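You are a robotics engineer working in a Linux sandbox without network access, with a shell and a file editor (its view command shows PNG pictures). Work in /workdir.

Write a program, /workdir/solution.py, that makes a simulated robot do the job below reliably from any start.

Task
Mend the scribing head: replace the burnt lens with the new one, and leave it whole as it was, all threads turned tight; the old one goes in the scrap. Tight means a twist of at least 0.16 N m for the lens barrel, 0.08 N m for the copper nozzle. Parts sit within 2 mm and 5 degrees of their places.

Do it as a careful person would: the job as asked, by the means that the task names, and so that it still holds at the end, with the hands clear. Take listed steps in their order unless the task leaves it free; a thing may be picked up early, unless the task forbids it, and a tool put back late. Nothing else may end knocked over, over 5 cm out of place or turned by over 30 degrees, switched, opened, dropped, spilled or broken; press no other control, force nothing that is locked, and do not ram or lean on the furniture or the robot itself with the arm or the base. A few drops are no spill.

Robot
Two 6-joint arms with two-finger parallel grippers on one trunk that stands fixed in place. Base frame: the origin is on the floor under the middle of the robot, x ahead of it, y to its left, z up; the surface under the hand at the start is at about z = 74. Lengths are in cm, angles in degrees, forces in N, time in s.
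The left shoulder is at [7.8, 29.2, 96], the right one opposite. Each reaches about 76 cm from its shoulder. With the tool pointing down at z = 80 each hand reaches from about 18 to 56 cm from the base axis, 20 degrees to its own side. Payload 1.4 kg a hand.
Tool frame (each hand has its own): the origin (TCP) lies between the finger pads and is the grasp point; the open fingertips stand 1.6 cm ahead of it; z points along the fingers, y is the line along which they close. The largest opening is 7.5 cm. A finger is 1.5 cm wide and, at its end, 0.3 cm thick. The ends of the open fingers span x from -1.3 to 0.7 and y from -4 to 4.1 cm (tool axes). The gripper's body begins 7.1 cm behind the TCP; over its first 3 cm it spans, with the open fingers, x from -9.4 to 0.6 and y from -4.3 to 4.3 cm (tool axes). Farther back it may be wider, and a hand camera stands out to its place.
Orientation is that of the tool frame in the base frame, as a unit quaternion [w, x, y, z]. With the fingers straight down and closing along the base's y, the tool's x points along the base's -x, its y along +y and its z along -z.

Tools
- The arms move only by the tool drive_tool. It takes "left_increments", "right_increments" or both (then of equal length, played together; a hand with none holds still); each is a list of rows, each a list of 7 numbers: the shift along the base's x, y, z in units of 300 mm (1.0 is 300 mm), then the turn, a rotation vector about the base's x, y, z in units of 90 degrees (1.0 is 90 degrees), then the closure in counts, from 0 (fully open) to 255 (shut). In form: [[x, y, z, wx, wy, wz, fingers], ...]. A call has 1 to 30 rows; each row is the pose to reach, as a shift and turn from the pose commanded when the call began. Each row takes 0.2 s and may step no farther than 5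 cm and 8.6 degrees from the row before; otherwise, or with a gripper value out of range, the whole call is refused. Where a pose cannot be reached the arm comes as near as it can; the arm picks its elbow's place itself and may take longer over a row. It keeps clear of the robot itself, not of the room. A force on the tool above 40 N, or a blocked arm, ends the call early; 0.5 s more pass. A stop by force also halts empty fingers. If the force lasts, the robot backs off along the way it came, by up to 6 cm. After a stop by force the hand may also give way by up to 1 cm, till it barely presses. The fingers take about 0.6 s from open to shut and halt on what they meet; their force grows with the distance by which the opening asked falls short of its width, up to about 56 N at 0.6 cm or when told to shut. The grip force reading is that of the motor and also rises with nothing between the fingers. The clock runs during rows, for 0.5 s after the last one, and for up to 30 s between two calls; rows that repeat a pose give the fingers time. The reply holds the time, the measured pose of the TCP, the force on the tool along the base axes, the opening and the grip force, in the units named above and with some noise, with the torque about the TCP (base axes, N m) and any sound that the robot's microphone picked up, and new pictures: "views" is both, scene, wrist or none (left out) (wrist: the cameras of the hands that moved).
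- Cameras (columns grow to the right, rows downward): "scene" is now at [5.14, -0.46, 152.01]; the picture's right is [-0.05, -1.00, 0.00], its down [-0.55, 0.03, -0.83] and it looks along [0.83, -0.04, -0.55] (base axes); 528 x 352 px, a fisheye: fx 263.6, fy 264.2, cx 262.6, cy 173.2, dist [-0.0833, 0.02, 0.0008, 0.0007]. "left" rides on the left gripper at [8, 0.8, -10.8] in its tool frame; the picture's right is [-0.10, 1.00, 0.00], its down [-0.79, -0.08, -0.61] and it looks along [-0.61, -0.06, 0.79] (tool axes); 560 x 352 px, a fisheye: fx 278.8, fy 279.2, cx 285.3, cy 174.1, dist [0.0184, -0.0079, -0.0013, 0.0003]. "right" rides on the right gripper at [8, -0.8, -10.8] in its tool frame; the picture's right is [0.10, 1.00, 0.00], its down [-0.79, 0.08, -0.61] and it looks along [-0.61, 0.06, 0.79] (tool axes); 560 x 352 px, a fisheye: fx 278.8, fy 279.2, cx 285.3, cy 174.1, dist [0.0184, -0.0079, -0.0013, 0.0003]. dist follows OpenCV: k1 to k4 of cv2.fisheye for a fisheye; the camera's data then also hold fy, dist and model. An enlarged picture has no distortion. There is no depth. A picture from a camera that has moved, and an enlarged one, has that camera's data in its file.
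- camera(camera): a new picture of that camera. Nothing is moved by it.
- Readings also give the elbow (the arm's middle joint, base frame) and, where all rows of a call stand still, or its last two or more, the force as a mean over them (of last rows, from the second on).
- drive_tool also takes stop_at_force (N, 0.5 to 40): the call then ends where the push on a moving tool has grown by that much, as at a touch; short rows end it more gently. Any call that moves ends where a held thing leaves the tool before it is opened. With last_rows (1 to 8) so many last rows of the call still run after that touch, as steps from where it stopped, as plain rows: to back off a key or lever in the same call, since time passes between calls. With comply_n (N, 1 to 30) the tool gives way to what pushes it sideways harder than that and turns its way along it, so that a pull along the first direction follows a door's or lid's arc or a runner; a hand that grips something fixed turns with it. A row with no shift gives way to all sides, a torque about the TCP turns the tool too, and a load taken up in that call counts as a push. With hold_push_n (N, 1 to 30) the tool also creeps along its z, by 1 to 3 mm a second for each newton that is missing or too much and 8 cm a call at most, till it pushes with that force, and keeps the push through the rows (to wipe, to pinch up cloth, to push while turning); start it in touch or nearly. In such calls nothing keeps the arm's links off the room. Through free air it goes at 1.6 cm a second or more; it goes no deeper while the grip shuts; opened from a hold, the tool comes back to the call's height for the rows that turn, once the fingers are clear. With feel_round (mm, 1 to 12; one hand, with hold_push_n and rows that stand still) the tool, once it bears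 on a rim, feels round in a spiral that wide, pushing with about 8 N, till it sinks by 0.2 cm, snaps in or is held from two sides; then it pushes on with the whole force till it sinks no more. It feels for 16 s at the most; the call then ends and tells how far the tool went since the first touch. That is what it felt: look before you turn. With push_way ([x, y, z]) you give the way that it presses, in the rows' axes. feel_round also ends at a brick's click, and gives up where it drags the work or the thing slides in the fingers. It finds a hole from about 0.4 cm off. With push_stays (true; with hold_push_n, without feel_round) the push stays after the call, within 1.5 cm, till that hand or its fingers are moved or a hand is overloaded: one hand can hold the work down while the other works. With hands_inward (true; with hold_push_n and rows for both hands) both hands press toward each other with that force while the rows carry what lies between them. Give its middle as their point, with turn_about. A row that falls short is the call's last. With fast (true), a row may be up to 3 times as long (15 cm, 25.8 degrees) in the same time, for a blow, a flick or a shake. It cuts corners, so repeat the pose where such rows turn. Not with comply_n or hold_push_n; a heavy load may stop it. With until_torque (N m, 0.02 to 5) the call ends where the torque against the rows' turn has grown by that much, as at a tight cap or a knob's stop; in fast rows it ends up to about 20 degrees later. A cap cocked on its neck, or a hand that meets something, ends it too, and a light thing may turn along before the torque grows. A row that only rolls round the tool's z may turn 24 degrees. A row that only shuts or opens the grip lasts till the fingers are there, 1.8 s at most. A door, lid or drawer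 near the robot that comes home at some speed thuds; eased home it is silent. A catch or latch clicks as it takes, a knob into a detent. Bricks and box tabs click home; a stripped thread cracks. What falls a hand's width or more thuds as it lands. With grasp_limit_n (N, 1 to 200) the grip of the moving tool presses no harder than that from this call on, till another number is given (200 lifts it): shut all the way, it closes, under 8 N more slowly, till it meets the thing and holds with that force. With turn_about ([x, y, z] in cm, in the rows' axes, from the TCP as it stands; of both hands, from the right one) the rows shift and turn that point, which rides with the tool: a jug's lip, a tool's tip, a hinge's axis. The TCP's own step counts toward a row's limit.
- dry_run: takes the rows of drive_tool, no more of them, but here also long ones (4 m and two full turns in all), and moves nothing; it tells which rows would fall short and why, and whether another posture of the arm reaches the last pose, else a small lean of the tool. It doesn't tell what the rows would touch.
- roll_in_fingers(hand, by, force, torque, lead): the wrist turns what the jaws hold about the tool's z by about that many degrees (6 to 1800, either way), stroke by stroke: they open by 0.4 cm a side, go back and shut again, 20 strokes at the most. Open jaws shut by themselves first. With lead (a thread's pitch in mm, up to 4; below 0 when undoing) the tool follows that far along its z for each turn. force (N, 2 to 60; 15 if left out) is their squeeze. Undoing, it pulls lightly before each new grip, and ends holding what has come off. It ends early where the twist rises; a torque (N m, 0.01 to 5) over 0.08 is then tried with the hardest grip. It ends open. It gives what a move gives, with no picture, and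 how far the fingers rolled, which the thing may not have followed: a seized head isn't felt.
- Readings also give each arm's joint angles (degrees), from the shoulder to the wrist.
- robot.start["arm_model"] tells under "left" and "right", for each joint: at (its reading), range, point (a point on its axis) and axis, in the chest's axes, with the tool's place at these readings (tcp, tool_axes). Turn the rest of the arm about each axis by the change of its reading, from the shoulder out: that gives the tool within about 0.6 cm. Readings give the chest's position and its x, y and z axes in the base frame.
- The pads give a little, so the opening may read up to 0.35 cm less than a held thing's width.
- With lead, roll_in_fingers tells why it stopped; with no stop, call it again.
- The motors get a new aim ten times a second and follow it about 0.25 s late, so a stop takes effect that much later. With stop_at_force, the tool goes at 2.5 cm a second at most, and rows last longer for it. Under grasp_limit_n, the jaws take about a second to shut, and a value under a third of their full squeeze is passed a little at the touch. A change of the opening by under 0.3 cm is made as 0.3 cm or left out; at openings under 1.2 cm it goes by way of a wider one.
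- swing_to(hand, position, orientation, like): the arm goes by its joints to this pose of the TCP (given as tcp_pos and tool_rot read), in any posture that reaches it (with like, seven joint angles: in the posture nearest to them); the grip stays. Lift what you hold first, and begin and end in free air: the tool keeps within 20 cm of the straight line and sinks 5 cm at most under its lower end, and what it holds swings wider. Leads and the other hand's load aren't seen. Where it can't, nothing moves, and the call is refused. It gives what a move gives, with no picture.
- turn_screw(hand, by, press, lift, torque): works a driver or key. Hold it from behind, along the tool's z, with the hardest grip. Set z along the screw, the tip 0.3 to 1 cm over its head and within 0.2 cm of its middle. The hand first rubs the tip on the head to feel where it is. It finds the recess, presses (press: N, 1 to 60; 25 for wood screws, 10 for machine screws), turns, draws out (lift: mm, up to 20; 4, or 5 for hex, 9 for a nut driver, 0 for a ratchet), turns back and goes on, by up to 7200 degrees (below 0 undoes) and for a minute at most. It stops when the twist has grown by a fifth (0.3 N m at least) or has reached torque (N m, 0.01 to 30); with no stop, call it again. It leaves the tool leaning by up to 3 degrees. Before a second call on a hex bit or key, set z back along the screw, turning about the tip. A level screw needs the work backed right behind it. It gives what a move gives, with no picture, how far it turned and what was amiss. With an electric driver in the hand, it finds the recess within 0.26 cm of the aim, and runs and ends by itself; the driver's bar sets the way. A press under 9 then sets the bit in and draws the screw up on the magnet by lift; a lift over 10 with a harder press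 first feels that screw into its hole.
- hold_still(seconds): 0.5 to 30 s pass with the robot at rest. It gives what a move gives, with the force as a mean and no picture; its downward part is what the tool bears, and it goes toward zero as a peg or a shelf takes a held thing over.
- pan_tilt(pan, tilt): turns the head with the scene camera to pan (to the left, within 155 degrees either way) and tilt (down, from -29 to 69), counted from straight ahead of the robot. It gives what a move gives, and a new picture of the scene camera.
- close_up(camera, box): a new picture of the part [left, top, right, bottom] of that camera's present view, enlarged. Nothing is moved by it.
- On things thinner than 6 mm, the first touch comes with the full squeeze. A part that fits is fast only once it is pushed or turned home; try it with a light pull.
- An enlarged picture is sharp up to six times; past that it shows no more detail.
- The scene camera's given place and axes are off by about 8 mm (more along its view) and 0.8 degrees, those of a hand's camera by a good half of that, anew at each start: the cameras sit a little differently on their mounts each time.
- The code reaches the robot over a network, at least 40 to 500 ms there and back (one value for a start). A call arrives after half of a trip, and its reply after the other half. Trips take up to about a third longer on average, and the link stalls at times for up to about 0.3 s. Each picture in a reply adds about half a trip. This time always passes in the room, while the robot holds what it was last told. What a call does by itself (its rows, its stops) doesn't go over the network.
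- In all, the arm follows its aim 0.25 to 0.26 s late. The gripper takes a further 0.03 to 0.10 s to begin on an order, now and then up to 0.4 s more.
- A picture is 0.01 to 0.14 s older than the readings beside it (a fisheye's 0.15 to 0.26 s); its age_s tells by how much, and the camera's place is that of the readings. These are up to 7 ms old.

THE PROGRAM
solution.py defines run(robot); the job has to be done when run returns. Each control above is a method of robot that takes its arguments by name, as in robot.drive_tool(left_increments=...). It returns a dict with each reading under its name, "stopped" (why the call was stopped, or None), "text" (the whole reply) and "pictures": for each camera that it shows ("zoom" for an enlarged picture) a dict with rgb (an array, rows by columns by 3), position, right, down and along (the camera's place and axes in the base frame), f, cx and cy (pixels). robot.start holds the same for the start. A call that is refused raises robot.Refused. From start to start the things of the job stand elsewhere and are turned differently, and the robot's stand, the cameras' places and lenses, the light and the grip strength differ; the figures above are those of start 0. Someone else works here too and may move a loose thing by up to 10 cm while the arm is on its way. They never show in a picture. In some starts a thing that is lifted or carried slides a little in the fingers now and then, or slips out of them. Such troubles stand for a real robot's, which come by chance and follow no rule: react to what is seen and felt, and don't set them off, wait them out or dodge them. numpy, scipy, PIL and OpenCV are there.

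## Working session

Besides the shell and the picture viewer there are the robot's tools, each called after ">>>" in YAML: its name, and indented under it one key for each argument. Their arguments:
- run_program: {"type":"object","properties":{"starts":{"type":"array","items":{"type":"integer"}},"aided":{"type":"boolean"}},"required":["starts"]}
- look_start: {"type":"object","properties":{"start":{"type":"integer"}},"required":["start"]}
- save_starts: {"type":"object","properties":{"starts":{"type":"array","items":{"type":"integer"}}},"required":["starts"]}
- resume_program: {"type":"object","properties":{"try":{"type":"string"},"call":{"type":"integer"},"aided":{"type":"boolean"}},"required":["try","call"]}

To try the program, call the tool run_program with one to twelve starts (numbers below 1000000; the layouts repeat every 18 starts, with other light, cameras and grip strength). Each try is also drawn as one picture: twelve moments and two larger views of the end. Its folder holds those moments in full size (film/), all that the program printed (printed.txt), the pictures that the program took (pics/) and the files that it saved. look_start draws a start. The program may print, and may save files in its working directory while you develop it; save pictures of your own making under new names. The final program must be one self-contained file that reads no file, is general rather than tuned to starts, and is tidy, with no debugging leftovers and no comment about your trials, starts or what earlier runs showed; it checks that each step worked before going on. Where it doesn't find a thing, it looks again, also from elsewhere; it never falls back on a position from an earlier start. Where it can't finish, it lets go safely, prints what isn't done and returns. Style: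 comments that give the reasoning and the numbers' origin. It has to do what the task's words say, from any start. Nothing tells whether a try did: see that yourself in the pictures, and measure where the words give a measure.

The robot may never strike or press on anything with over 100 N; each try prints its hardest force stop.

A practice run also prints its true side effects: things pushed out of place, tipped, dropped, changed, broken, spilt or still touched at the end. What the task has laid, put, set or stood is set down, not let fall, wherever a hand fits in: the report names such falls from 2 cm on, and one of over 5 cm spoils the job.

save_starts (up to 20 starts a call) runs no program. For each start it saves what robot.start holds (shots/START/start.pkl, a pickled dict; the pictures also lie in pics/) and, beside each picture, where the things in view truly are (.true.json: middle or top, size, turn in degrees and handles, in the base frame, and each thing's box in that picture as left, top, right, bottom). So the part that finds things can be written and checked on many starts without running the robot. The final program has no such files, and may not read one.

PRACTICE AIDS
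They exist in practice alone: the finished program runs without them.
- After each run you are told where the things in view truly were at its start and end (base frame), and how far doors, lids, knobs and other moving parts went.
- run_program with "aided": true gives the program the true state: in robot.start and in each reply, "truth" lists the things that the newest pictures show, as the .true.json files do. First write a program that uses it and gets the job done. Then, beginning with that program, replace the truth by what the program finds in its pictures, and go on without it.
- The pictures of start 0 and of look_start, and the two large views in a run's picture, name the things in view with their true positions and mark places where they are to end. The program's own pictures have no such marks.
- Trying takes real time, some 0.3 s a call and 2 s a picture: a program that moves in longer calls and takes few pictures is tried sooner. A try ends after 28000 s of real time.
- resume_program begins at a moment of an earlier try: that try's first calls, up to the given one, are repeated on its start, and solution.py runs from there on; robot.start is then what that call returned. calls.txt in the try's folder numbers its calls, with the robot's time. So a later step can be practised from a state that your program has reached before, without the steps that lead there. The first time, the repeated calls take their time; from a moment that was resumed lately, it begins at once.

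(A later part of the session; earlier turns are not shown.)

```bash
cd /workdir; ls; ls src dev runs; wc -l src/* dev/*.py; cat src/a_geometry.py src/b_view.py
```

```text
dev
pics
runs
shots
solution.py
src
start0
dev:
ba1.py
ba2.py
ba3.pkl
ba3.py
cal1.py
dbg.py
e1.py
e2.py
e3.py
e4.py
e5.py
e6.py
e7.py
e8.py
fing1.py
kin0.py
lib0.py
mk.sh
mont.py
t1.py
t2.py
t3.py
t4.py
t5.py
t6.py
t7.py
t8.py
tools.py
vis0.py

runs:
002_start0
003_start0
004_start2
005_start2
006_start2
007_start2
008_start2
009_start2
010_start2
011_start2
012_start2
013_start18
013_start19
013_start20
013_start21
013_start22
013_start23
013_start24
013_start25
013_start26
013_start27
013_start28
013_start29

src:
a_geometry.py
b_view.py
c_parts.py
d_arm.py
   98 src/a_geometry.py
  207 src/b_view.py
   92 src/c_parts.py
  245 src/d_arm.py
   42 dev/ba1.py
   12 dev/ba2.py
   85 dev/ba3.py
   29 dev/cal1.py
   30 dev/dbg.py
   18 dev/e1.py
   24 dev/e2.py
   22 dev/e3.py
   65 dev/e4.py
   26 dev/e5.py
   52 dev/e6.py
   59 dev/e7.py
   12 dev/e8.py
   41 dev/fing1.py
   54 dev/kin0.py
   56 dev/lib0.py
   15 dev/mont.py
   19 dev/t1.py
   15 dev/t2.py
   31 dev/t3.py
   13 dev/t4.py
   19 dev/t5.py
   15 dev/t6.py
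   18 dev/t7.py
   77 dev/t8.py
   21 dev/tools.py
   42 dev/vis0.py
 1554 total
import cv2
import numpy as np
from scipy import ndimage
from scipy.spatial.transform import Rotation

UP = np.array([0.0, 0.0, 1.0])
BENCH = 74.0                # height of the bench top, from the task


class Trouble(Exception):
    """A step that could not be done, with the reason in words."""


# ---------------------------------------------------------------- geometry
# Lengths are in cm and angles in degrees; a pose is a 4 x 4 matrix.

def unit(v):
    v = np.asarray(v, float)
    return v / np.maximum(np.linalg.norm(v, axis=-1, keepdims=True), 1e-12)


def norm(v):
    return float(np.linalg.norm(v))


def rot(v):
    return Rotation.from_rotvec(np.array(v, float), degrees=True).as_matrix()


def rotvec(R):
    return Rotation.from_matrix(R).as_rotvec(degrees=True)


def pose(p=(0, 0, 0), R=np.eye(3)):
    T = np.eye(4)
    T[:3, :3], T[:3, 3] = R, p
    return T


def inv(T):
    return pose(-T[:3, :3].T @ T[:3, 3], T[:3, :3].T)


def apply(T, P):
    return np.asarray(P, float) @ T[:3, :3].T + T[:3, 3]


def nudge(T, d):
    """T shifted by d[:3] and turned about its own origin by the rotation vector d[3:]."""
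    return pose(T[:3, 3] + d[:3], rot(d[3:]) @ T[:3, :3])


def gap(A, B):
    """The nudge that takes B to A."""
    return np.r_[A[:3, 3] - B[:3, 3], rotvec(A[:3, :3] @ B[:3, :3].T)]


def lifted(T, height):
    return pose(UP * height) @ T


def spin(angle, z=0.0):
    """A turn about a part's own axis, and a step along it."""
    return pose(UP * z, rot(UP * angle))


def standing(xy, yaw=0.0, z=BENCH):
    return pose([xy[0], xy[1], z], rot(UP * yaw))


def yaw_of(T):
    return float(np.degrees(np.arctan2(T[1, 0], T[0, 0])))


def angle_between(a, b):
    return float(np.degrees(np.arccos(np.clip(unit(a) @ unit(b), -1, 1))))


def wrap(angle, period=360.0):
    return (angle + period / 2) % period - period / 2


def tool_pose(point, heading, lean=0.0):
    """Fingers down at `point`, the camera looking along `heading`, the tips swung forward by `lean`."""
    return pose(point, rot(UP * heading) @ rot([0, 180 - lean, 0]))


def heading_of(T):
    return float(np.degrees(np.arctan2(-T[0, 1], T[1, 1])))


def line(A, B, step=1.0, turn=4.0):
    """Poses on the straight way from A to B, without A."""
    d = gap(B, A)
    n = int(max(1, np.ceil(norm(d[:3]) / step), np.ceil(norm(d[3:]) / turn)))
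    return [nudge(A, d * i / n) for i in range(1, n + 1)]


# ---------------------------------------------------------------- pictures

# Mixes of red, green and blue in which a material stands out from what lies beside it.
SHADES = {
    "dark": (-1 / 3, -1 / 3, -1 / 3), "light": (1 / 3, 1 / 3, 1 / 3), "white": (0, 0.3, 0.7),
    "copper": (1, -0.3, -0.7), "brass": (0.6, 0.4, -1), "red": (1, -0.5, -0.5), "blue": (-1, 0, 1),
}


class View:
    """A picture with its camera. Colours are divided by the bench's grey, which takes out light and cast."""

    def __init__(self, picture):
        self.rgb = picture["rgb"]
        self.size = np.array(self.rgb.shape[1::-1])
        axes = np.array([picture["right"], picture["down"], picture["along"]]).T
        self.given = pose(picture["position"], Rotation.from_matrix(axes).as_matrix())
        self.T = self.given
        self.focal = np.array([picture["f"], picture.get("fy", picture["f"])])
        self.centre = np.array([picture["cx"], picture["cy"]])
        self.fisheye = np.r_[np.array(picture["dist"])[::-1], 1.0] if picture.get("model") == "fisheye" else None
        pixels = self.rgb[::4, ::4].reshape(-1, 3).astype(np.float32)
        level = pixels.mean(1)
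        grey = (np.ptp(pixels, axis=1) < 0.25 * pixels.max(1)) & (level > 0.5 * np.percentile(level, 90))
        self.image = self.rgb / np.median(pixels[grey] if grey.any() else pixels + 1, axis=0)
        self.covers = []        # convex sets of points that hide what lies behind them
        self._shades = {}

    @property
    def eye(self):
        return self.T[:3, 3]

    def pix(self, P):
        c = apply(inv(self.T), np.atleast_2d(P))
        if self.fisheye is None:
            return c[:, :2] / np.maximum(c[:, 2:], 0.1) * self.focal + self.centre
        r = np.maximum(np.hypot(c[:, 0], c[:, 1]), 1e-9)
        a = np.arctan2(r, c[:, 2])
        return c[:, :2] * (a * np.polyval(self.fisheye, a * a) / r)[:, None] * self.focal + self.centre

    def rays(self, uv):
        m = (np.atleast_2d(uv) - self.centre) / self.focal
        if self.fisheye is not None:
            a = r = np.maximum(np.hypot(m[:, 0], m[:, 1]), 1e-9)
            for _ in range(8):
                a = r / np.polyval(self.fisheye, a * a)
            m = m * (np.tan(np.minimum(a, 1.5)) / r)[:, None]
        return unit(np.c_[m, np.ones(len(m))]) @ self.T[:3, :3].T

    def onto(self, uv, z):
        """Where the rays of these pixels meet the level z."""
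        rays = self.rays(uv)
        return self.eye + rays * ((z - self.eye[2]) / np.minimum(rays[:, 2:], -0.02))

    def scale(self, point):
        """Pixels to the centimetre at this point."""
        across = unit(np.cross(self.T[:3, 1], point - self.eye))
        return 10 * norm(np.diff(self.pix([point, point + 0.1 * across]), axis=0))

    def inside(self, uv, border=3):
        return ((uv > border) & (uv < self.size - 1 - border)).all(-1)

    def shade(self, name, blur=0.8):
        if (name, blur) not in self._shades:
            self._shades[name, blur] = cv2.GaussianBlur(self.image @ np.float32(SHADES[name]), (0, 0), blur)
        return self._shades[name, blur]

    def behind(self, uv, solids, border=3.0):
        """Which pixels fall on the outline of one of these convex sets of points, or near it."""
        hidden = np.zeros(len(uv), bool)
        for solid in solids:
            corners = cv2.convexHull(self.pix(solid).astype(np.float32))[:, 0].astype(float)
            sides = unit(np.roll(corners, -1, 0) - corners)
            normals = np.c_[sides[:, 1], -sides[:, 0]]
            normals *= np.sign(((corners - corners.mean(0)) * normals).sum(1))[:, None]
            hidden |= (uv @ normals.T - (corners * normals).sum(1)).max(1) < border
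        return hidden


def sample(image, uv):
    return ndimage.map_coordinates(image, [uv[..., 1], uv[..., 0]], order=1, mode="nearest")


# ---------------------------------------------------------------- fitting outlines to pictures
# An outline is a table with a row for each point on a part's visible edges: the point, the edge's
# direction, the way out of the material, and the index of the shade that falls off there.

def edge(shade, points, along, out):
    along, out = np.broadcast_to(along, points.shape), np.broadcast_to(out, points.shape)
    return np.c_[points, along, out, np.full(len(points), list(SHADES).index(shade))]


def arc(shade, radius, z, count, middle=0.0, half=np.pi, centre=(0, 0), side=1):
    a = middle + half * (2 * (np.arange(count) + 0.5) / count - 1)
    out = np.c_[np.cos(a), np.sin(a), np.zeros(count)]
    return edge(shade, out * radius + [*centre, z], np.cross(UP, out), side * out)


def bevel(shade, eye, start, end, out, radius, count):
    """The silhouette of a rounded edge whose axis runs from start to end."""
    points = start + np.linspace(0.06, 0.94, count)[:, None] * (end - start)
    along = unit(end - start)
    normal = unit(np.cross(along, points - eye))
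    normal *= np.sign(normal @ out)[:, None]
    return edge(shade, points + radius * normal, along, normal)


def placed(T, edges):
    edges = np.vstack(edges)
    return np.c_[apply(T, edges[:, :3]), edges[:, 3:6] @ T[:3, :3].T, edges[:, 6:9] @ T[:3, :3].T, edges[:, 9]]


def unhidden(view, edges, solids):
    uv = view.pix(edges[:, :3])
    return edges[view.inside(uv) & ~view.behind(uv, solids)]


def in_picture(view, edges):
    """The pixels of an outline, and its outward normals there."""
    uv = view.pix(edges[:, :3])
    along = unit(view.pix(edges[:, :3] + 0.01 * edges[:, 3:6]) - uv)
    normal = np.c_[along[:, 1], -along[:, 0]]
    out = view.pix(edges[:, :3] + 0.01 * edges[:, 6:9]) - uv
    return uv, normal * np.sign((out * normal).sum(1))[:, None]


def find_edges(view, edges, reach):
    """How far along each normal, within `reach` pixels, the shade falls most steeply, and whether it does."""
    uv, normal = in_picture(view, edges)
    steps = np.arange(-np.ceil(reach) - 1.5, np.ceil(reach) + 1.6, 0.5)
    profile = np.zeros((len(uv), len(steps)))
    for index, shade in enumerate(SHADES):
        rows = edges[:, 9] == index
        if rows.any():
            profile[rows] = sample(view.shade(shade), uv[rows, None] + steps[:, None] * normal[rows, None])
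    fall, steps = profile[:, :-2] - profile[:, 2:], steps[1:-1]
    peak = (fall[:, 1:-1] >= fall[:, :-2]) & (fall[:, 1:-1] >= fall[:, 2:])
    # Near edges are favoured, and beyond a clear step more contrast counts for nothing.
    merit = np.minimum(fall[:, 1:-1], 0.12) * peak * np.exp(-0.5 * (steps[1:-1] / reach) ** 2)
    k, rows = merit.argmax(1) + 1, np.arange(len(uv))
    before, at, after = fall[rows, k - 1], fall[rows, k], fall[rows, k + 1]
    offset = steps[k] + 0.25 * np.clip((before - after) / np.minimum(before + after - 2 * at, -1e-6), -1, 1)
    return uv, normal, offset, merit.max(1) > 0.02      # 2 % of the bench's grey is above the grain


class Fit:
    """A part's pose in a view; `share` of its outline was found there, `doubt` is the pose's covariance."""

    def __init__(self, T, share=0.0, doubt=None):
        self.T, self.share, self.doubt = T, share, doubt


def refine(view, outline, T, slack, reach, prior=None):
    """Pull outline(view, T) on to the picture's edges. `slack` is how far the pose may well lie from
    `prior` (shift and turn, in the base's axes), `reach` how far off the outline may be at first (cm)."""
    prior = T if prior is None else prior
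    stiffness = np.diag(1 / np.square(slack))
    reach = max(3.0, reach * view.scale(T[:3, 3]))
    for reach in [*np.geomspace(reach, 3.0, 5), 2.5, 2.5]:
        edges = outline(view, T)
        if len(edges) < 12:
            return Fit(T)
        uv, normal, offset, found = find_edges(view, edges, reach)
        pull = np.stack([((view.pix(edges[:, :3] + 0.01 * e) - uv) * normal).sum(1) / 0.01 for e in np.eye(3)], 1)
        J = np.c_[pull, np.radians(np.cross(edges[:, :3] - T[:3, 3], pull))]
        step, strayed = np.zeros(6), gap(T, prior)
        for width in np.geomspace(reach, max(1.5, reach / 2.5), 4):
            # Neighbouring points err alike, so each counts as good to a quarter of the width only.
            miss = offset - J @ step
            weight = found / (1 + (2 * miss / width) ** 2) ** 2 / (width / 2) ** 2
            information = J.T @ (J * weight[:, None]) + stiffness
            step = np.linalg.solve(information, J.T @ (weight * offset) - stiffness @ strayed)
        T = nudge(T, step)
    return Fit(T, float(np.mean(found & (np.abs(offset - J @ step) < 1.5))), np.linalg.inv(information))


def search(view, outline, guesses, reach):
    """Slide each guess's outline over the picture by up to `reach` cm; the pose that suits the edges best."""
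    best, best_score, slopes = guesses[0], -np.inf, {}
    for T in guesses:
        edges = outline(view, T)
        if len(edges) < 12:
            continue
        edges = edges[::max(1, len(edges) // 80)]
        middle = edges[:, :3].mean(0)
        uv, normal = in_picture(view, edges)
        span = reach * view.scale(middle)
        stride = int(np.clip(span / 22, 2, 5))
        count = int(span // stride)
        shifts = stride * np.mgrid[-count:count + 1, -count:count + 1].reshape(2, -1).T
        score = np.zeros(len(shifts))
        for index in np.unique(edges[:, 9]).astype(int):
            if (index, stride) not in slopes:
                slopes[index, stride] = np.gradient(view.shade(list(SHADES)[index], 0.7 * stride))
            down, right = slopes[index, stride]
            rows = edges[:, 9] == index
            at = np.clip(np.round(uv[rows]).astype(int)[:, None] + shifts, 0, view.size - 1)
            gx, gy = right[at[..., 1], at[..., 0]], down[at[..., 1], at[..., 0]]
            fall = -(gx * normal[rows, :1] + gy * normal[rows, 1:])
            # Edges that run another way count for little; a step of 20 % of the grey is a full one.
            score += np.clip(2 * fall - np.hypot(gx, gy), 0, 0.11 / stride).sum(0) * stride / len(edges)
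        if score.max() > best_score:
            ray = view.rays(view.pix(middle) + shifts[score.argmax()])[0]
            best_score, best = score.max(), pose(view.eye + ray * norm(middle - view.eye) - middle) @ T
    return best
```

```bash
cd /workdir; cat src/c_parts.py src/d_arm.py
```

```text
# ---------------------------------------------------------------- the parts
# Dimensions were measured in enlarged hand-camera pictures. Each part's frame has its origin in the
# middle of its underside and z along its axis.

PLATE = np.array([4.2, 3.2, 0.83])      # half length, half width and height of the head's foot plate
WASHERS = [(x, y) for x in (3.4, -3.4) for y in (2.4, -2.4)]
BLOCK, BLOCK_TOP = 2.3, 4.2             # half width and top of the block on the plate
BARREL_FOOT = 4.3                       # the tight barrel's rim above the bench
BARREL_R, BARREL_SHOULDER = 2.32, 6.88  # its knurled wall: radius and height
NOZZLE_R, NOZZLE_FOOT, NOZZLE_SHOULDER, NOZZLE_TIP = 1.215, 8.22, 9.15, 10.2    # above the barrel's rim
RING_R, RING_H, BEVEL, MOUTH_R = 1.75, 1.8, 0.02, 1.52
SPIGOT, PITCH, SEAT = 0.4, 1.4, 4.8


def cylinder(T, radius, bottom, top):
    return apply(T, np.vstack([arc("dark", radius, z, 16)[:, :3] for z in (bottom, top)]))


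def cuboid(T, half_x, half_y, bottom, top):
    return apply(T, [(x, y, z) for x in (half_x, -half_x) for y in (half_y, -half_y) for z in (bottom, top)])


def facing(view, T, radius):
    """The eye in the part's frame, its bearing, and half the angle of a cylinder's wall that it sees."""
    eye = apply(inv(T), view.eye)
    return eye, np.arctan2(eye[1], eye[0]), np.arccos(min(0.95, radius / max(norm(eye[:2]), 1e-6)))


def base_outline(view, T, above=()):
    """The dark plate against the bench, and its washers. `above` are the solids that stand on the block."""
    eye, r = apply(inv(T), view.eye), 0.12
    plate, block = [], []
    for out in np.array([(1, 0, 0), (-1, 0, 0), (0, 1, 0), (0, -1, 0)], float):
        along = np.cross(UP, out)
        middle, half = out * (PLATE - r), along * (PLATE - r)
        middle = middle + UP * (r - 0.03 if (eye - middle) @ out > 0 else PLATE[2] - r)
        plate.append(bevel("dark", eye, middle - half, middle + half, out, r, 24))
        middle, half = out * (BLOCK - r) + UP * (BLOCK_TOP - r), along * (BLOCK - r)
        if (eye - middle) @ out < 0:
            block.append(bevel("dark", eye, middle - half, middle + half, out, r, 16))
    for centre in WASHERS:
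        plate += [arc("dark", 0.164, 1.02, 8, centre=centre), arc("light", 0.34, 0.99, 12, centre=centre)]
    covers = [*view.covers, *above]
    return np.vstack([unhidden(view, placed(T, plate), [cuboid(T, BLOCK, BLOCK, PLATE[2], BLOCK_TOP), *covers]),
                      unhidden(view, placed(T, block), [cuboid(T, *PLATE[:2], 0, PLATE[2]), *covers])])


def barrel_solids(T):
    return [cylinder(T, BARREL_R, 0, BARREL_SHOULDER), cylinder(T, NOZZLE_R, BARREL_SHOULDER, NOZZLE_TIP - 0.5)]


def nozzle_outline(view, T):
    """The copper nozzle, in the barrel's frame."""
    eye, bearing, half = facing(view, T, NOZZLE_R)
    edges = [arc("copper", NOZZLE_R, NOZZLE_FOOT, 24, bearing, half), arc("dark", 0.075, NOZZLE_TIP, 6)]
    # The shoulder's far rim shows except where the cone stands before it.
    cone = apply(T, np.vstack([arc("dark", 0.18, NOZZLE_TIP, 8)[:, :3], arc("dark", 0.8, NOZZLE_SHOULDER, 8)[:, :3]]))
    rim = unhidden(view, placed(T, [arc("copper", NOZZLE_R, NOZZLE_SHOULDER, 24, bearing + np.pi, np.pi - half)]), [cone])
    return unhidden(view, np.vstack([placed(T, edges), rim]), view.covers)


def barrel_outline(view, T):
    """Grey metal hardly shows against the bench: what does is the nozzle, and the rim before the dark base."""
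    _, bearing, half = facing(view, T, BARREL_R)
    rim = placed(T, [arc("light", BARREL_R, 0, 30, bearing, 0.9 * half)])
    return np.vstack([nozzle_outline(view, T), unhidden(view, rim, view.covers)])


def head_outline(view, T):
    """The whole head with the barrel screwed on."""
    barrel = T @ spin(0, BARREL_FOOT)
    return np.vstack([base_outline(view, T, barrel_solids(barrel)), barrel_outline(view, barrel)])


def ring_outline(view, T, shade, bare=True):
    """A ring's wall against what lies around it, and the rims of its top if no other ring stands there."""
    _, bearing, half = facing(view, T, RING_R)
    edges = [arc(shade, RING_R - BEVEL, SPIGOT + BEVEL, 24, bearing, 0.92 * half)]
    for out in arc(shade, 1, 0, 2, bearing, 2 * half)[:, :3]:
        edges.append(edge(shade, RING_R * out + np.outer(np.linspace(SPIGOT + 0.2, RING_H - 0.2, 6), UP), UP, out))
    if bare:
        edges.append(arc(shade, RING_R - BEVEL, RING_H - BEVEL, 28, bearing + np.pi, 0.95 * (np.pi - half)))
        edges.append(arc("light", MOUTH_R, RING_H, 16, bearing, 1.0, side=-1))
    return unhidden(view, placed(T, edges), view.covers)


def pile_outline(view, T, shades):
    """Rings nested in each other, from the bottom up."""
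    return np.vstack([ring_outline(view, T @ spin(0, PITCH * i), shade, i == len(shades) - 1)
                      for i, shade in enumerate(shades)])


# ---------------------------------------------------------------- the arms

JOINTS = [0, 1, 3, 4, 5, 6]     # of the seven angles in the readings, the third never moves
OPEN, TIP = 7.5, 1.6            # widest opening, and the fingertips ahead of the TCP


# A finger's silhouette in its camera: up the pad's far edge, over the tip and down the finger's back.
# Tool frame, with y counted from the pad's face; triangulated from pictures at several openings.
FINGER = np.array([(-5.03, 0.23, -3.41), (-1.81, -0.01, 0.12), (-0.49, -0.02, 1.56), (0.5, -0.02, 1.6),
                   (0.55, 0.26, 1.7), (0.66, 0.73, -1.2), (0.77, 2.23, -4.97)])


def finger_solids(opening):
    """The two fingers, and the slide that they run on, in the tool frame."""
    tip = np.vstack([FINGER[1:6], [(-2.9, 0.05, -1.2), (0.66, 0, -1.2)]])
    root = np.array([*tip[-3:], (0.8, 2.9, -6.7), (0.8, 0.3, -6.7), (-7.5, 0.3, -6.7)])
    fingers = [(shape + [0, opening / 2, 0]) * [1, side, 1] for side in (1, -1) for shape in (tip, root)]
    return [*fingers, cuboid(pose([-4.3, 0, 0]), 5.1, 6.0, -9.0, -6.5)]


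def finger_outline(view, T, opening):
    edges = []
    for side in (1, -1):
        corners = (FINGER + [0, opening / 2, 0]) * [1, side, 1]
        outward = [(0, -side, 0)] * 3 + [(1, 0, 1)] + [(0, side, 0)] * 2
        for start, end, out, count in zip(corners, corners[1:], outward, (10, 8, 8, 5, 14, 16)):
            points = start + np.linspace(0.15, 0.85, count)[:, None] * (end - start)
            edges.append(edge("dark", points, unit(end - start), out))
    return unhidden(view, placed(T, edges), [])


class Arm:
    """One arm. Its readings are off by degrees, so it carries a model of that error, which every sight of
    the head improves. All poses that go in and out are true ones by that model."""

    # Doubt about each joint's reading: a fixed offset, a drift over 60 degrees of travel, and the sag
    # under the arm's weight (degrees per N m); then about the camera's turn on its mount.
    DOUBT = np.r_[0.7, 2.0, 2.5, 2.5, 2.0, 3.5, [0.4] * 6, 0.01, 0.15, 0.3, 1.0, 1.0, 0.01, [0.45] * 3]

    def __init__(self, robot, side):
        self.robot, self.side = robot, side
        start = robot.start
        model, chest = start["arm_model"][side], pose(start["chest position"], np.array(start["chest axes"]).T)
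        self.zero = np.array(model["at"])[JOINTS]
        self.limits = np.array(model["range"])[JOINTS]
        self.points = apply(chest, np.array(model["point"])[JOINTS])
        self.axes = unit(np.array(model["axis"])[JOINTS] @ chest[:3, :3].T)
        self.tool = chest @ pose(model["tcp"], Rotation.from_matrix(np.array(model["tool_axes"]).T).as_matrix())
        self.shoulder = self.points[0]
        self.errors = np.zeros(len(self.DOUBT))
        self.sightings = []
        self.take(start)
        self.command = self.read
        self.closure = 0
        self.mount = inv(self.read) @ View(start["pictures"][side]).given    # the camera as the robot places it
        self.mount_error = np.zeros(3)

    # -- kinematics

    def chain(self, angles):
        """For rows of joint angles: the tool's poses, and each joint's point and axis."""
        angles = np.atleast_2d(angles)
        R, t = np.tile(np.eye(3), (len(angles), 1, 1)), np.zeros((len(angles), 3))
        points, axes = [], []
        for point, axis, angle in zip(self.points, self.axes, (angles - self.zero).T):
            points.append(R @ point + t)
            axes.append(R @ axis)
            R = R @ rot(angle[:, None] * axis)
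            t = points[-1] - R @ point
        T = np.tile(np.eye(4), (len(angles), 1, 1))
        T[:, :3, :3], T[:, :3, 3] = R, t
        return T @ self.tool, np.stack(points, 1), np.stack(axes, 1)

    def misreading(self, angles, errors):
        """True minus read joint angles."""
        T, points, axes = self.chain(angles)
        # Rough link masses (kg) suffice: the sag per N m is fitted.
        links = [(1.4, points[:, 1:3].mean(1)), (1.0, points[:, 2:4].mean(1)), (0.45, points[:, 3:5].mean(1)),
                 (0.4, points[:, 5]), (0.7, (T @ [-4, 0, -8, 1])[:, :3])]
        weight = np.stack([sum(mass * 0.098 * (np.cross(UP, centre - points[:, j]) * axes[:, j]).sum(1)
                               for mass, centre in links[max(0, j - 1):]) for j in range(6)], 1)
        usual = np.array([0, 30, 90, 60, 90, 0]), np.array([0, 8, 5, 0, 0, 0])     # a working posture, its torques
        return errors[:6] + errors[6:12] * (angles - usual[0]) / 60 + errors[12:18] * (weight - usual[1])

    def correction(self, angles, errors):
        """What takes a read pose to the true one."""
        angles = np.atleast_2d(angles)
        return self.chain(angles + self.misreading(angles, errors))[0] @ np.linalg.inv(self.chain(angles)[0])

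    def solve(self, poses):
        """The joint readings at which the tool truly has these poses, and their room to the joints' ends."""
        poses = np.array(poses).reshape(-1, 4, 4)
        way = poses[:, :3, 3] - 16 * poses[:, :3, 2] - 4 * poses[:, :3, 0] - self.shoulder      # to the wrist
        bearing = np.degrees(np.arctan2(way[:, 1], way[:, 0]))
        angles = np.tile([0.0, 30, 80, 60, 90, 0], (len(poses), 1))
        angles[:, 0] = bearing * self.axes[0, 2]
        angles[:, 5] = wrap(bearing - np.degrees(np.arctan2(-poses[:, 0, 1], poses[:, 1, 1])))
        for _ in range(14):
            T, points, axes = self.chain(angles)
            # A radian of turn counts as much as 20 cm of way.
            turn = np.radians(rotvec(poses[:, :3, :3] @ T[:, :3, :3].transpose(0, 2, 1)))
            miss = np.c_[poses[:, :3, 3] - T[:, :3, 3], 20 * turn]
            J = np.concatenate([np.cross(axes, T[:, None, :3, 3] - points), 20 * axes], 2)
            step = np.degrees(np.linalg.solve(J @ J.transpose(0, 2, 1) + 0.5 * np.eye(6), J @ miss[..., None])[..., 0])
            angles = angles + step * np.minimum(1, 25 / np.maximum(np.abs(step).max(1, keepdims=True), 1e-9))
        angles = angles - self.misreading(angles - self.misreading(angles, self.errors), self.errors)
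        # The elbow is kept 12 degrees short of straight, where the arm would lose a direction.
        ends = self.limits + np.outer([0, 0, 1, 0, 0, 0], [22, 0])
        room = np.minimum(angles - ends[:, 0], ends[:, 1] - angles).min(1)
        return angles, np.where(np.linalg.norm(miss, axis=1) < 0.02, room, -90)

    # -- readings

    def take(self, reply):
        side = self.side
        w, x, y, z = reply[side + "_tool_rot"]
        self.read = pose(reply[side + "_tcp_pos"], Rotation.from_quat([x, y, z, w]).as_matrix())
        self.angles = np.array(reply[side + "_joint angles"])[JOINTS]
        self.opening = reply[side + "_opening"]
        self.force = np.array(reply.get(side + "_mean force", reply[side + "_contact_force"]))
        self.moment = np.array(reply[side + "_moment"])
        self.reply = reply

    @property
    def T(self):
        return self.correction(self.angles, self.errors)[0] @ self.read

    def bearing(self, point):
        return float(np.degrees(np.arctan2(*(np.asarray(point)[:2] - self.shoulder[:2])[::-1])))

    def distance(self, point):
        return norm(np.asarray(point)[:2] - self.shoulder[:2])

    # -- moving

    def drive(self, angles, rest=1, **options):
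        """Go through these rows of joint readings, and stay `rest` rows at the last. Returns why it was
        stopped early, if it was."""
        poses = list(self.chain(angles)[0])
        limits = (14.0, 25.0) if options.get("fast") else (4.8, 8.5)
        rows = [T for A, B in zip([self.command] + poses, poses) for T in line(A, B, *limits)]
        return self.send(rows + rows[-1:] * rest, **options)

    def send(self, rows, **options):
        for first in range(0, len(rows), 30):
            chunk = rows[first:first + 30]
            increments = [[*map(float, gap(T, self.command) / [30, 30, 30, 90, 90, 90]), self.closure] for T in chunk]
            self.take(self.robot.drive_tool(**{self.side + "_increments": increments}, views="none", **options))
            stopped = self.reply["stopped"] or ("out of reach" if "out of reach" in self.reply["text"] else None)
            # After a stop the robot commands the place where the hand has got to.
            self.command = self.read if stopped else chunk[-1]
            if stopped:
                return stopped
        return None

    def follow(self, poses, **options):
        angles, room = self.solve(poses)
        if room.min() < 0:
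            raise Trouble(f"a pose is out of the {self.side} arm's reach")
        return self.drive(angles, **options)

    def move(self, goal, step=1.0, **options):
        return self.follow(line(self.T, goal, step), **options)

    def open_to(self, width):
        self.closure = int(round(255 * (1 - width / OPEN)))
        self.send([self.command] * 3)

    def squeeze(self, force):
        self.closure = 255
        self.send([self.command] * 4, grasp_limit_n=force)

    # -- seeing

    def locate(self, view):
        """Put a view of this hand's camera where the camera truly is."""
        view.mount = pose(self.mount_error) @ inv(self.read) @ view.given
        view.T = self.T @ pose(R=rot(self.errors[18:])) @ view.mount
        view.covers = [apply(self.T, solid) for solid in finger_solids(self.opening)]
        return view

    def find_fingers(self):
        """The camera sits up to 1.3 cm from its given place. The fingers in its picture tell where."""
        def outline(view, T):
            return finger_outline(view, T, self.opening)

        view = self.look(apply(self.T, np.vstack([(FINGER[1:6] + [0, self.opening / 2, 0]) * [1, s, 1] for s in (1, -1)])), 35)
        depths = [pose(unit(self.T[:3, 3] - view.eye) * d) @ self.T for d in np.arange(-1.5, 1.6, 0.3)]
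        fit = refine(view, outline, search(view, outline, depths, 1.2), [1, 1, 1, 0.3, 0.3, 0.3], 0.25, self.T)
        if fit.share > 0.6:
            self.mount_error -= apply(inv(self.T), fit.T[:3, 3])
        return fit.share > 0.6

    def learn(self, view, fit, stand):
        """Take in a sight of the head, which stands level on the bench, and fit the error model anew. Sights
        with the same `stand` show it at the same place. Returns the head's pose."""
        _, points, axes = self.chain(self.angles)
        # Play in the joints, about 0.12 degrees each, is what the model can't follow.
        play = np.c_[np.radians(np.cross(axes[0], fit.T[:3, 3] - points[0])), axes[0]]
        doubt = fit.doubt + 0.12 ** 2 * play.T @ play + np.diag(np.square([0.01] * 3 + [0.1] * 3))
        self.sightings.append((self.angles, self.read, view.mount @ inv(view.T) @ fit.T,
                               np.linalg.cholesky(np.linalg.inv(doubt)).T, stand))
        angles, read, seen, weights, stands = map(np.array, zip(*self.sightings))

        def misses(errors, trust):
            heads = self.correction(angles, errors) @ read @ pose(R=rot(errors[18:])) @ seen
            result = np.zeros((len(heads), 6))
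            for each in np.unique(stands):
                rows = np.flatnonzero(stands == each)
                level = standing(heads[rows[-1], :2, 3], yaw_of(heads[rows[-1]]))
                miss = np.c_[heads[rows, :3, 3] - level[:3, 3], rotvec(heads[rows, :3, :3] @ level[:3, :3].T)]
                W = weights[rows] * trust[rows, None, None]
                miss, free = (W @ miss[..., None]).ravel(), W[:, :, [0, 1, 5]].reshape(-1, 3)
                result[rows] = (miss - free @ np.linalg.lstsq(free, miss, rcond=None)[0]).reshape(-1, 6)
            return result.ravel()

        trust = np.ones(len(angles))
        for _ in range(3):
            miss = misses(self.errors, trust)
            J = np.stack([(misses(self.errors + 0.01 * step, trust) - miss) / 0.01 for step in np.diag(self.DOUBT)], 1)
            step = np.linalg.solve(J.T @ J + np.eye(len(self.DOUBT)), -J.T @ miss - self.errors / self.DOUBT)
            self.errors = self.errors + step * self.DOUBT
            # A sight that disagrees with the rest, as of a head that was tipped or pushed, loses its say.
            trust = 1 / np.sqrt(1 + np.square((miss + J @ step).reshape(-1, 6) / trust[:, None]).sum(1) / 16)
        self.trust = trust
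        before = view.T
        self.locate(view)
        return view.T @ inv(before) @ fit.T

    def look(self, points, border=8):
        """An enlarged picture that holds these points."""
        wide = View(self.robot.start["pictures"][self.side])
        wide.T = self.T @ pose(self.mount_error) @ self.mount
        return self.locate(enlarge(self.robot, self.side, wide, points, border))


def enlarge(robot, camera, wide, points, border):
    uv = np.clip(wide.pix(points), 0, wide.size)
    # A box under a sixth of the picture's width shows no more detail.
    half = np.clip(np.ptp(uv, axis=0).max() / 2 + border, wide.size[0] / 12, wide.size[1] / 2)
    middle = np.clip((uv.min(0) + uv.max(0)) / 2, half, wide.size - half)
    box = [int(v) for v in (*(middle - half), *(middle + half))]
    return View(robot.close_up(camera=camera, box=box)["pictures"]["zoom"])
```

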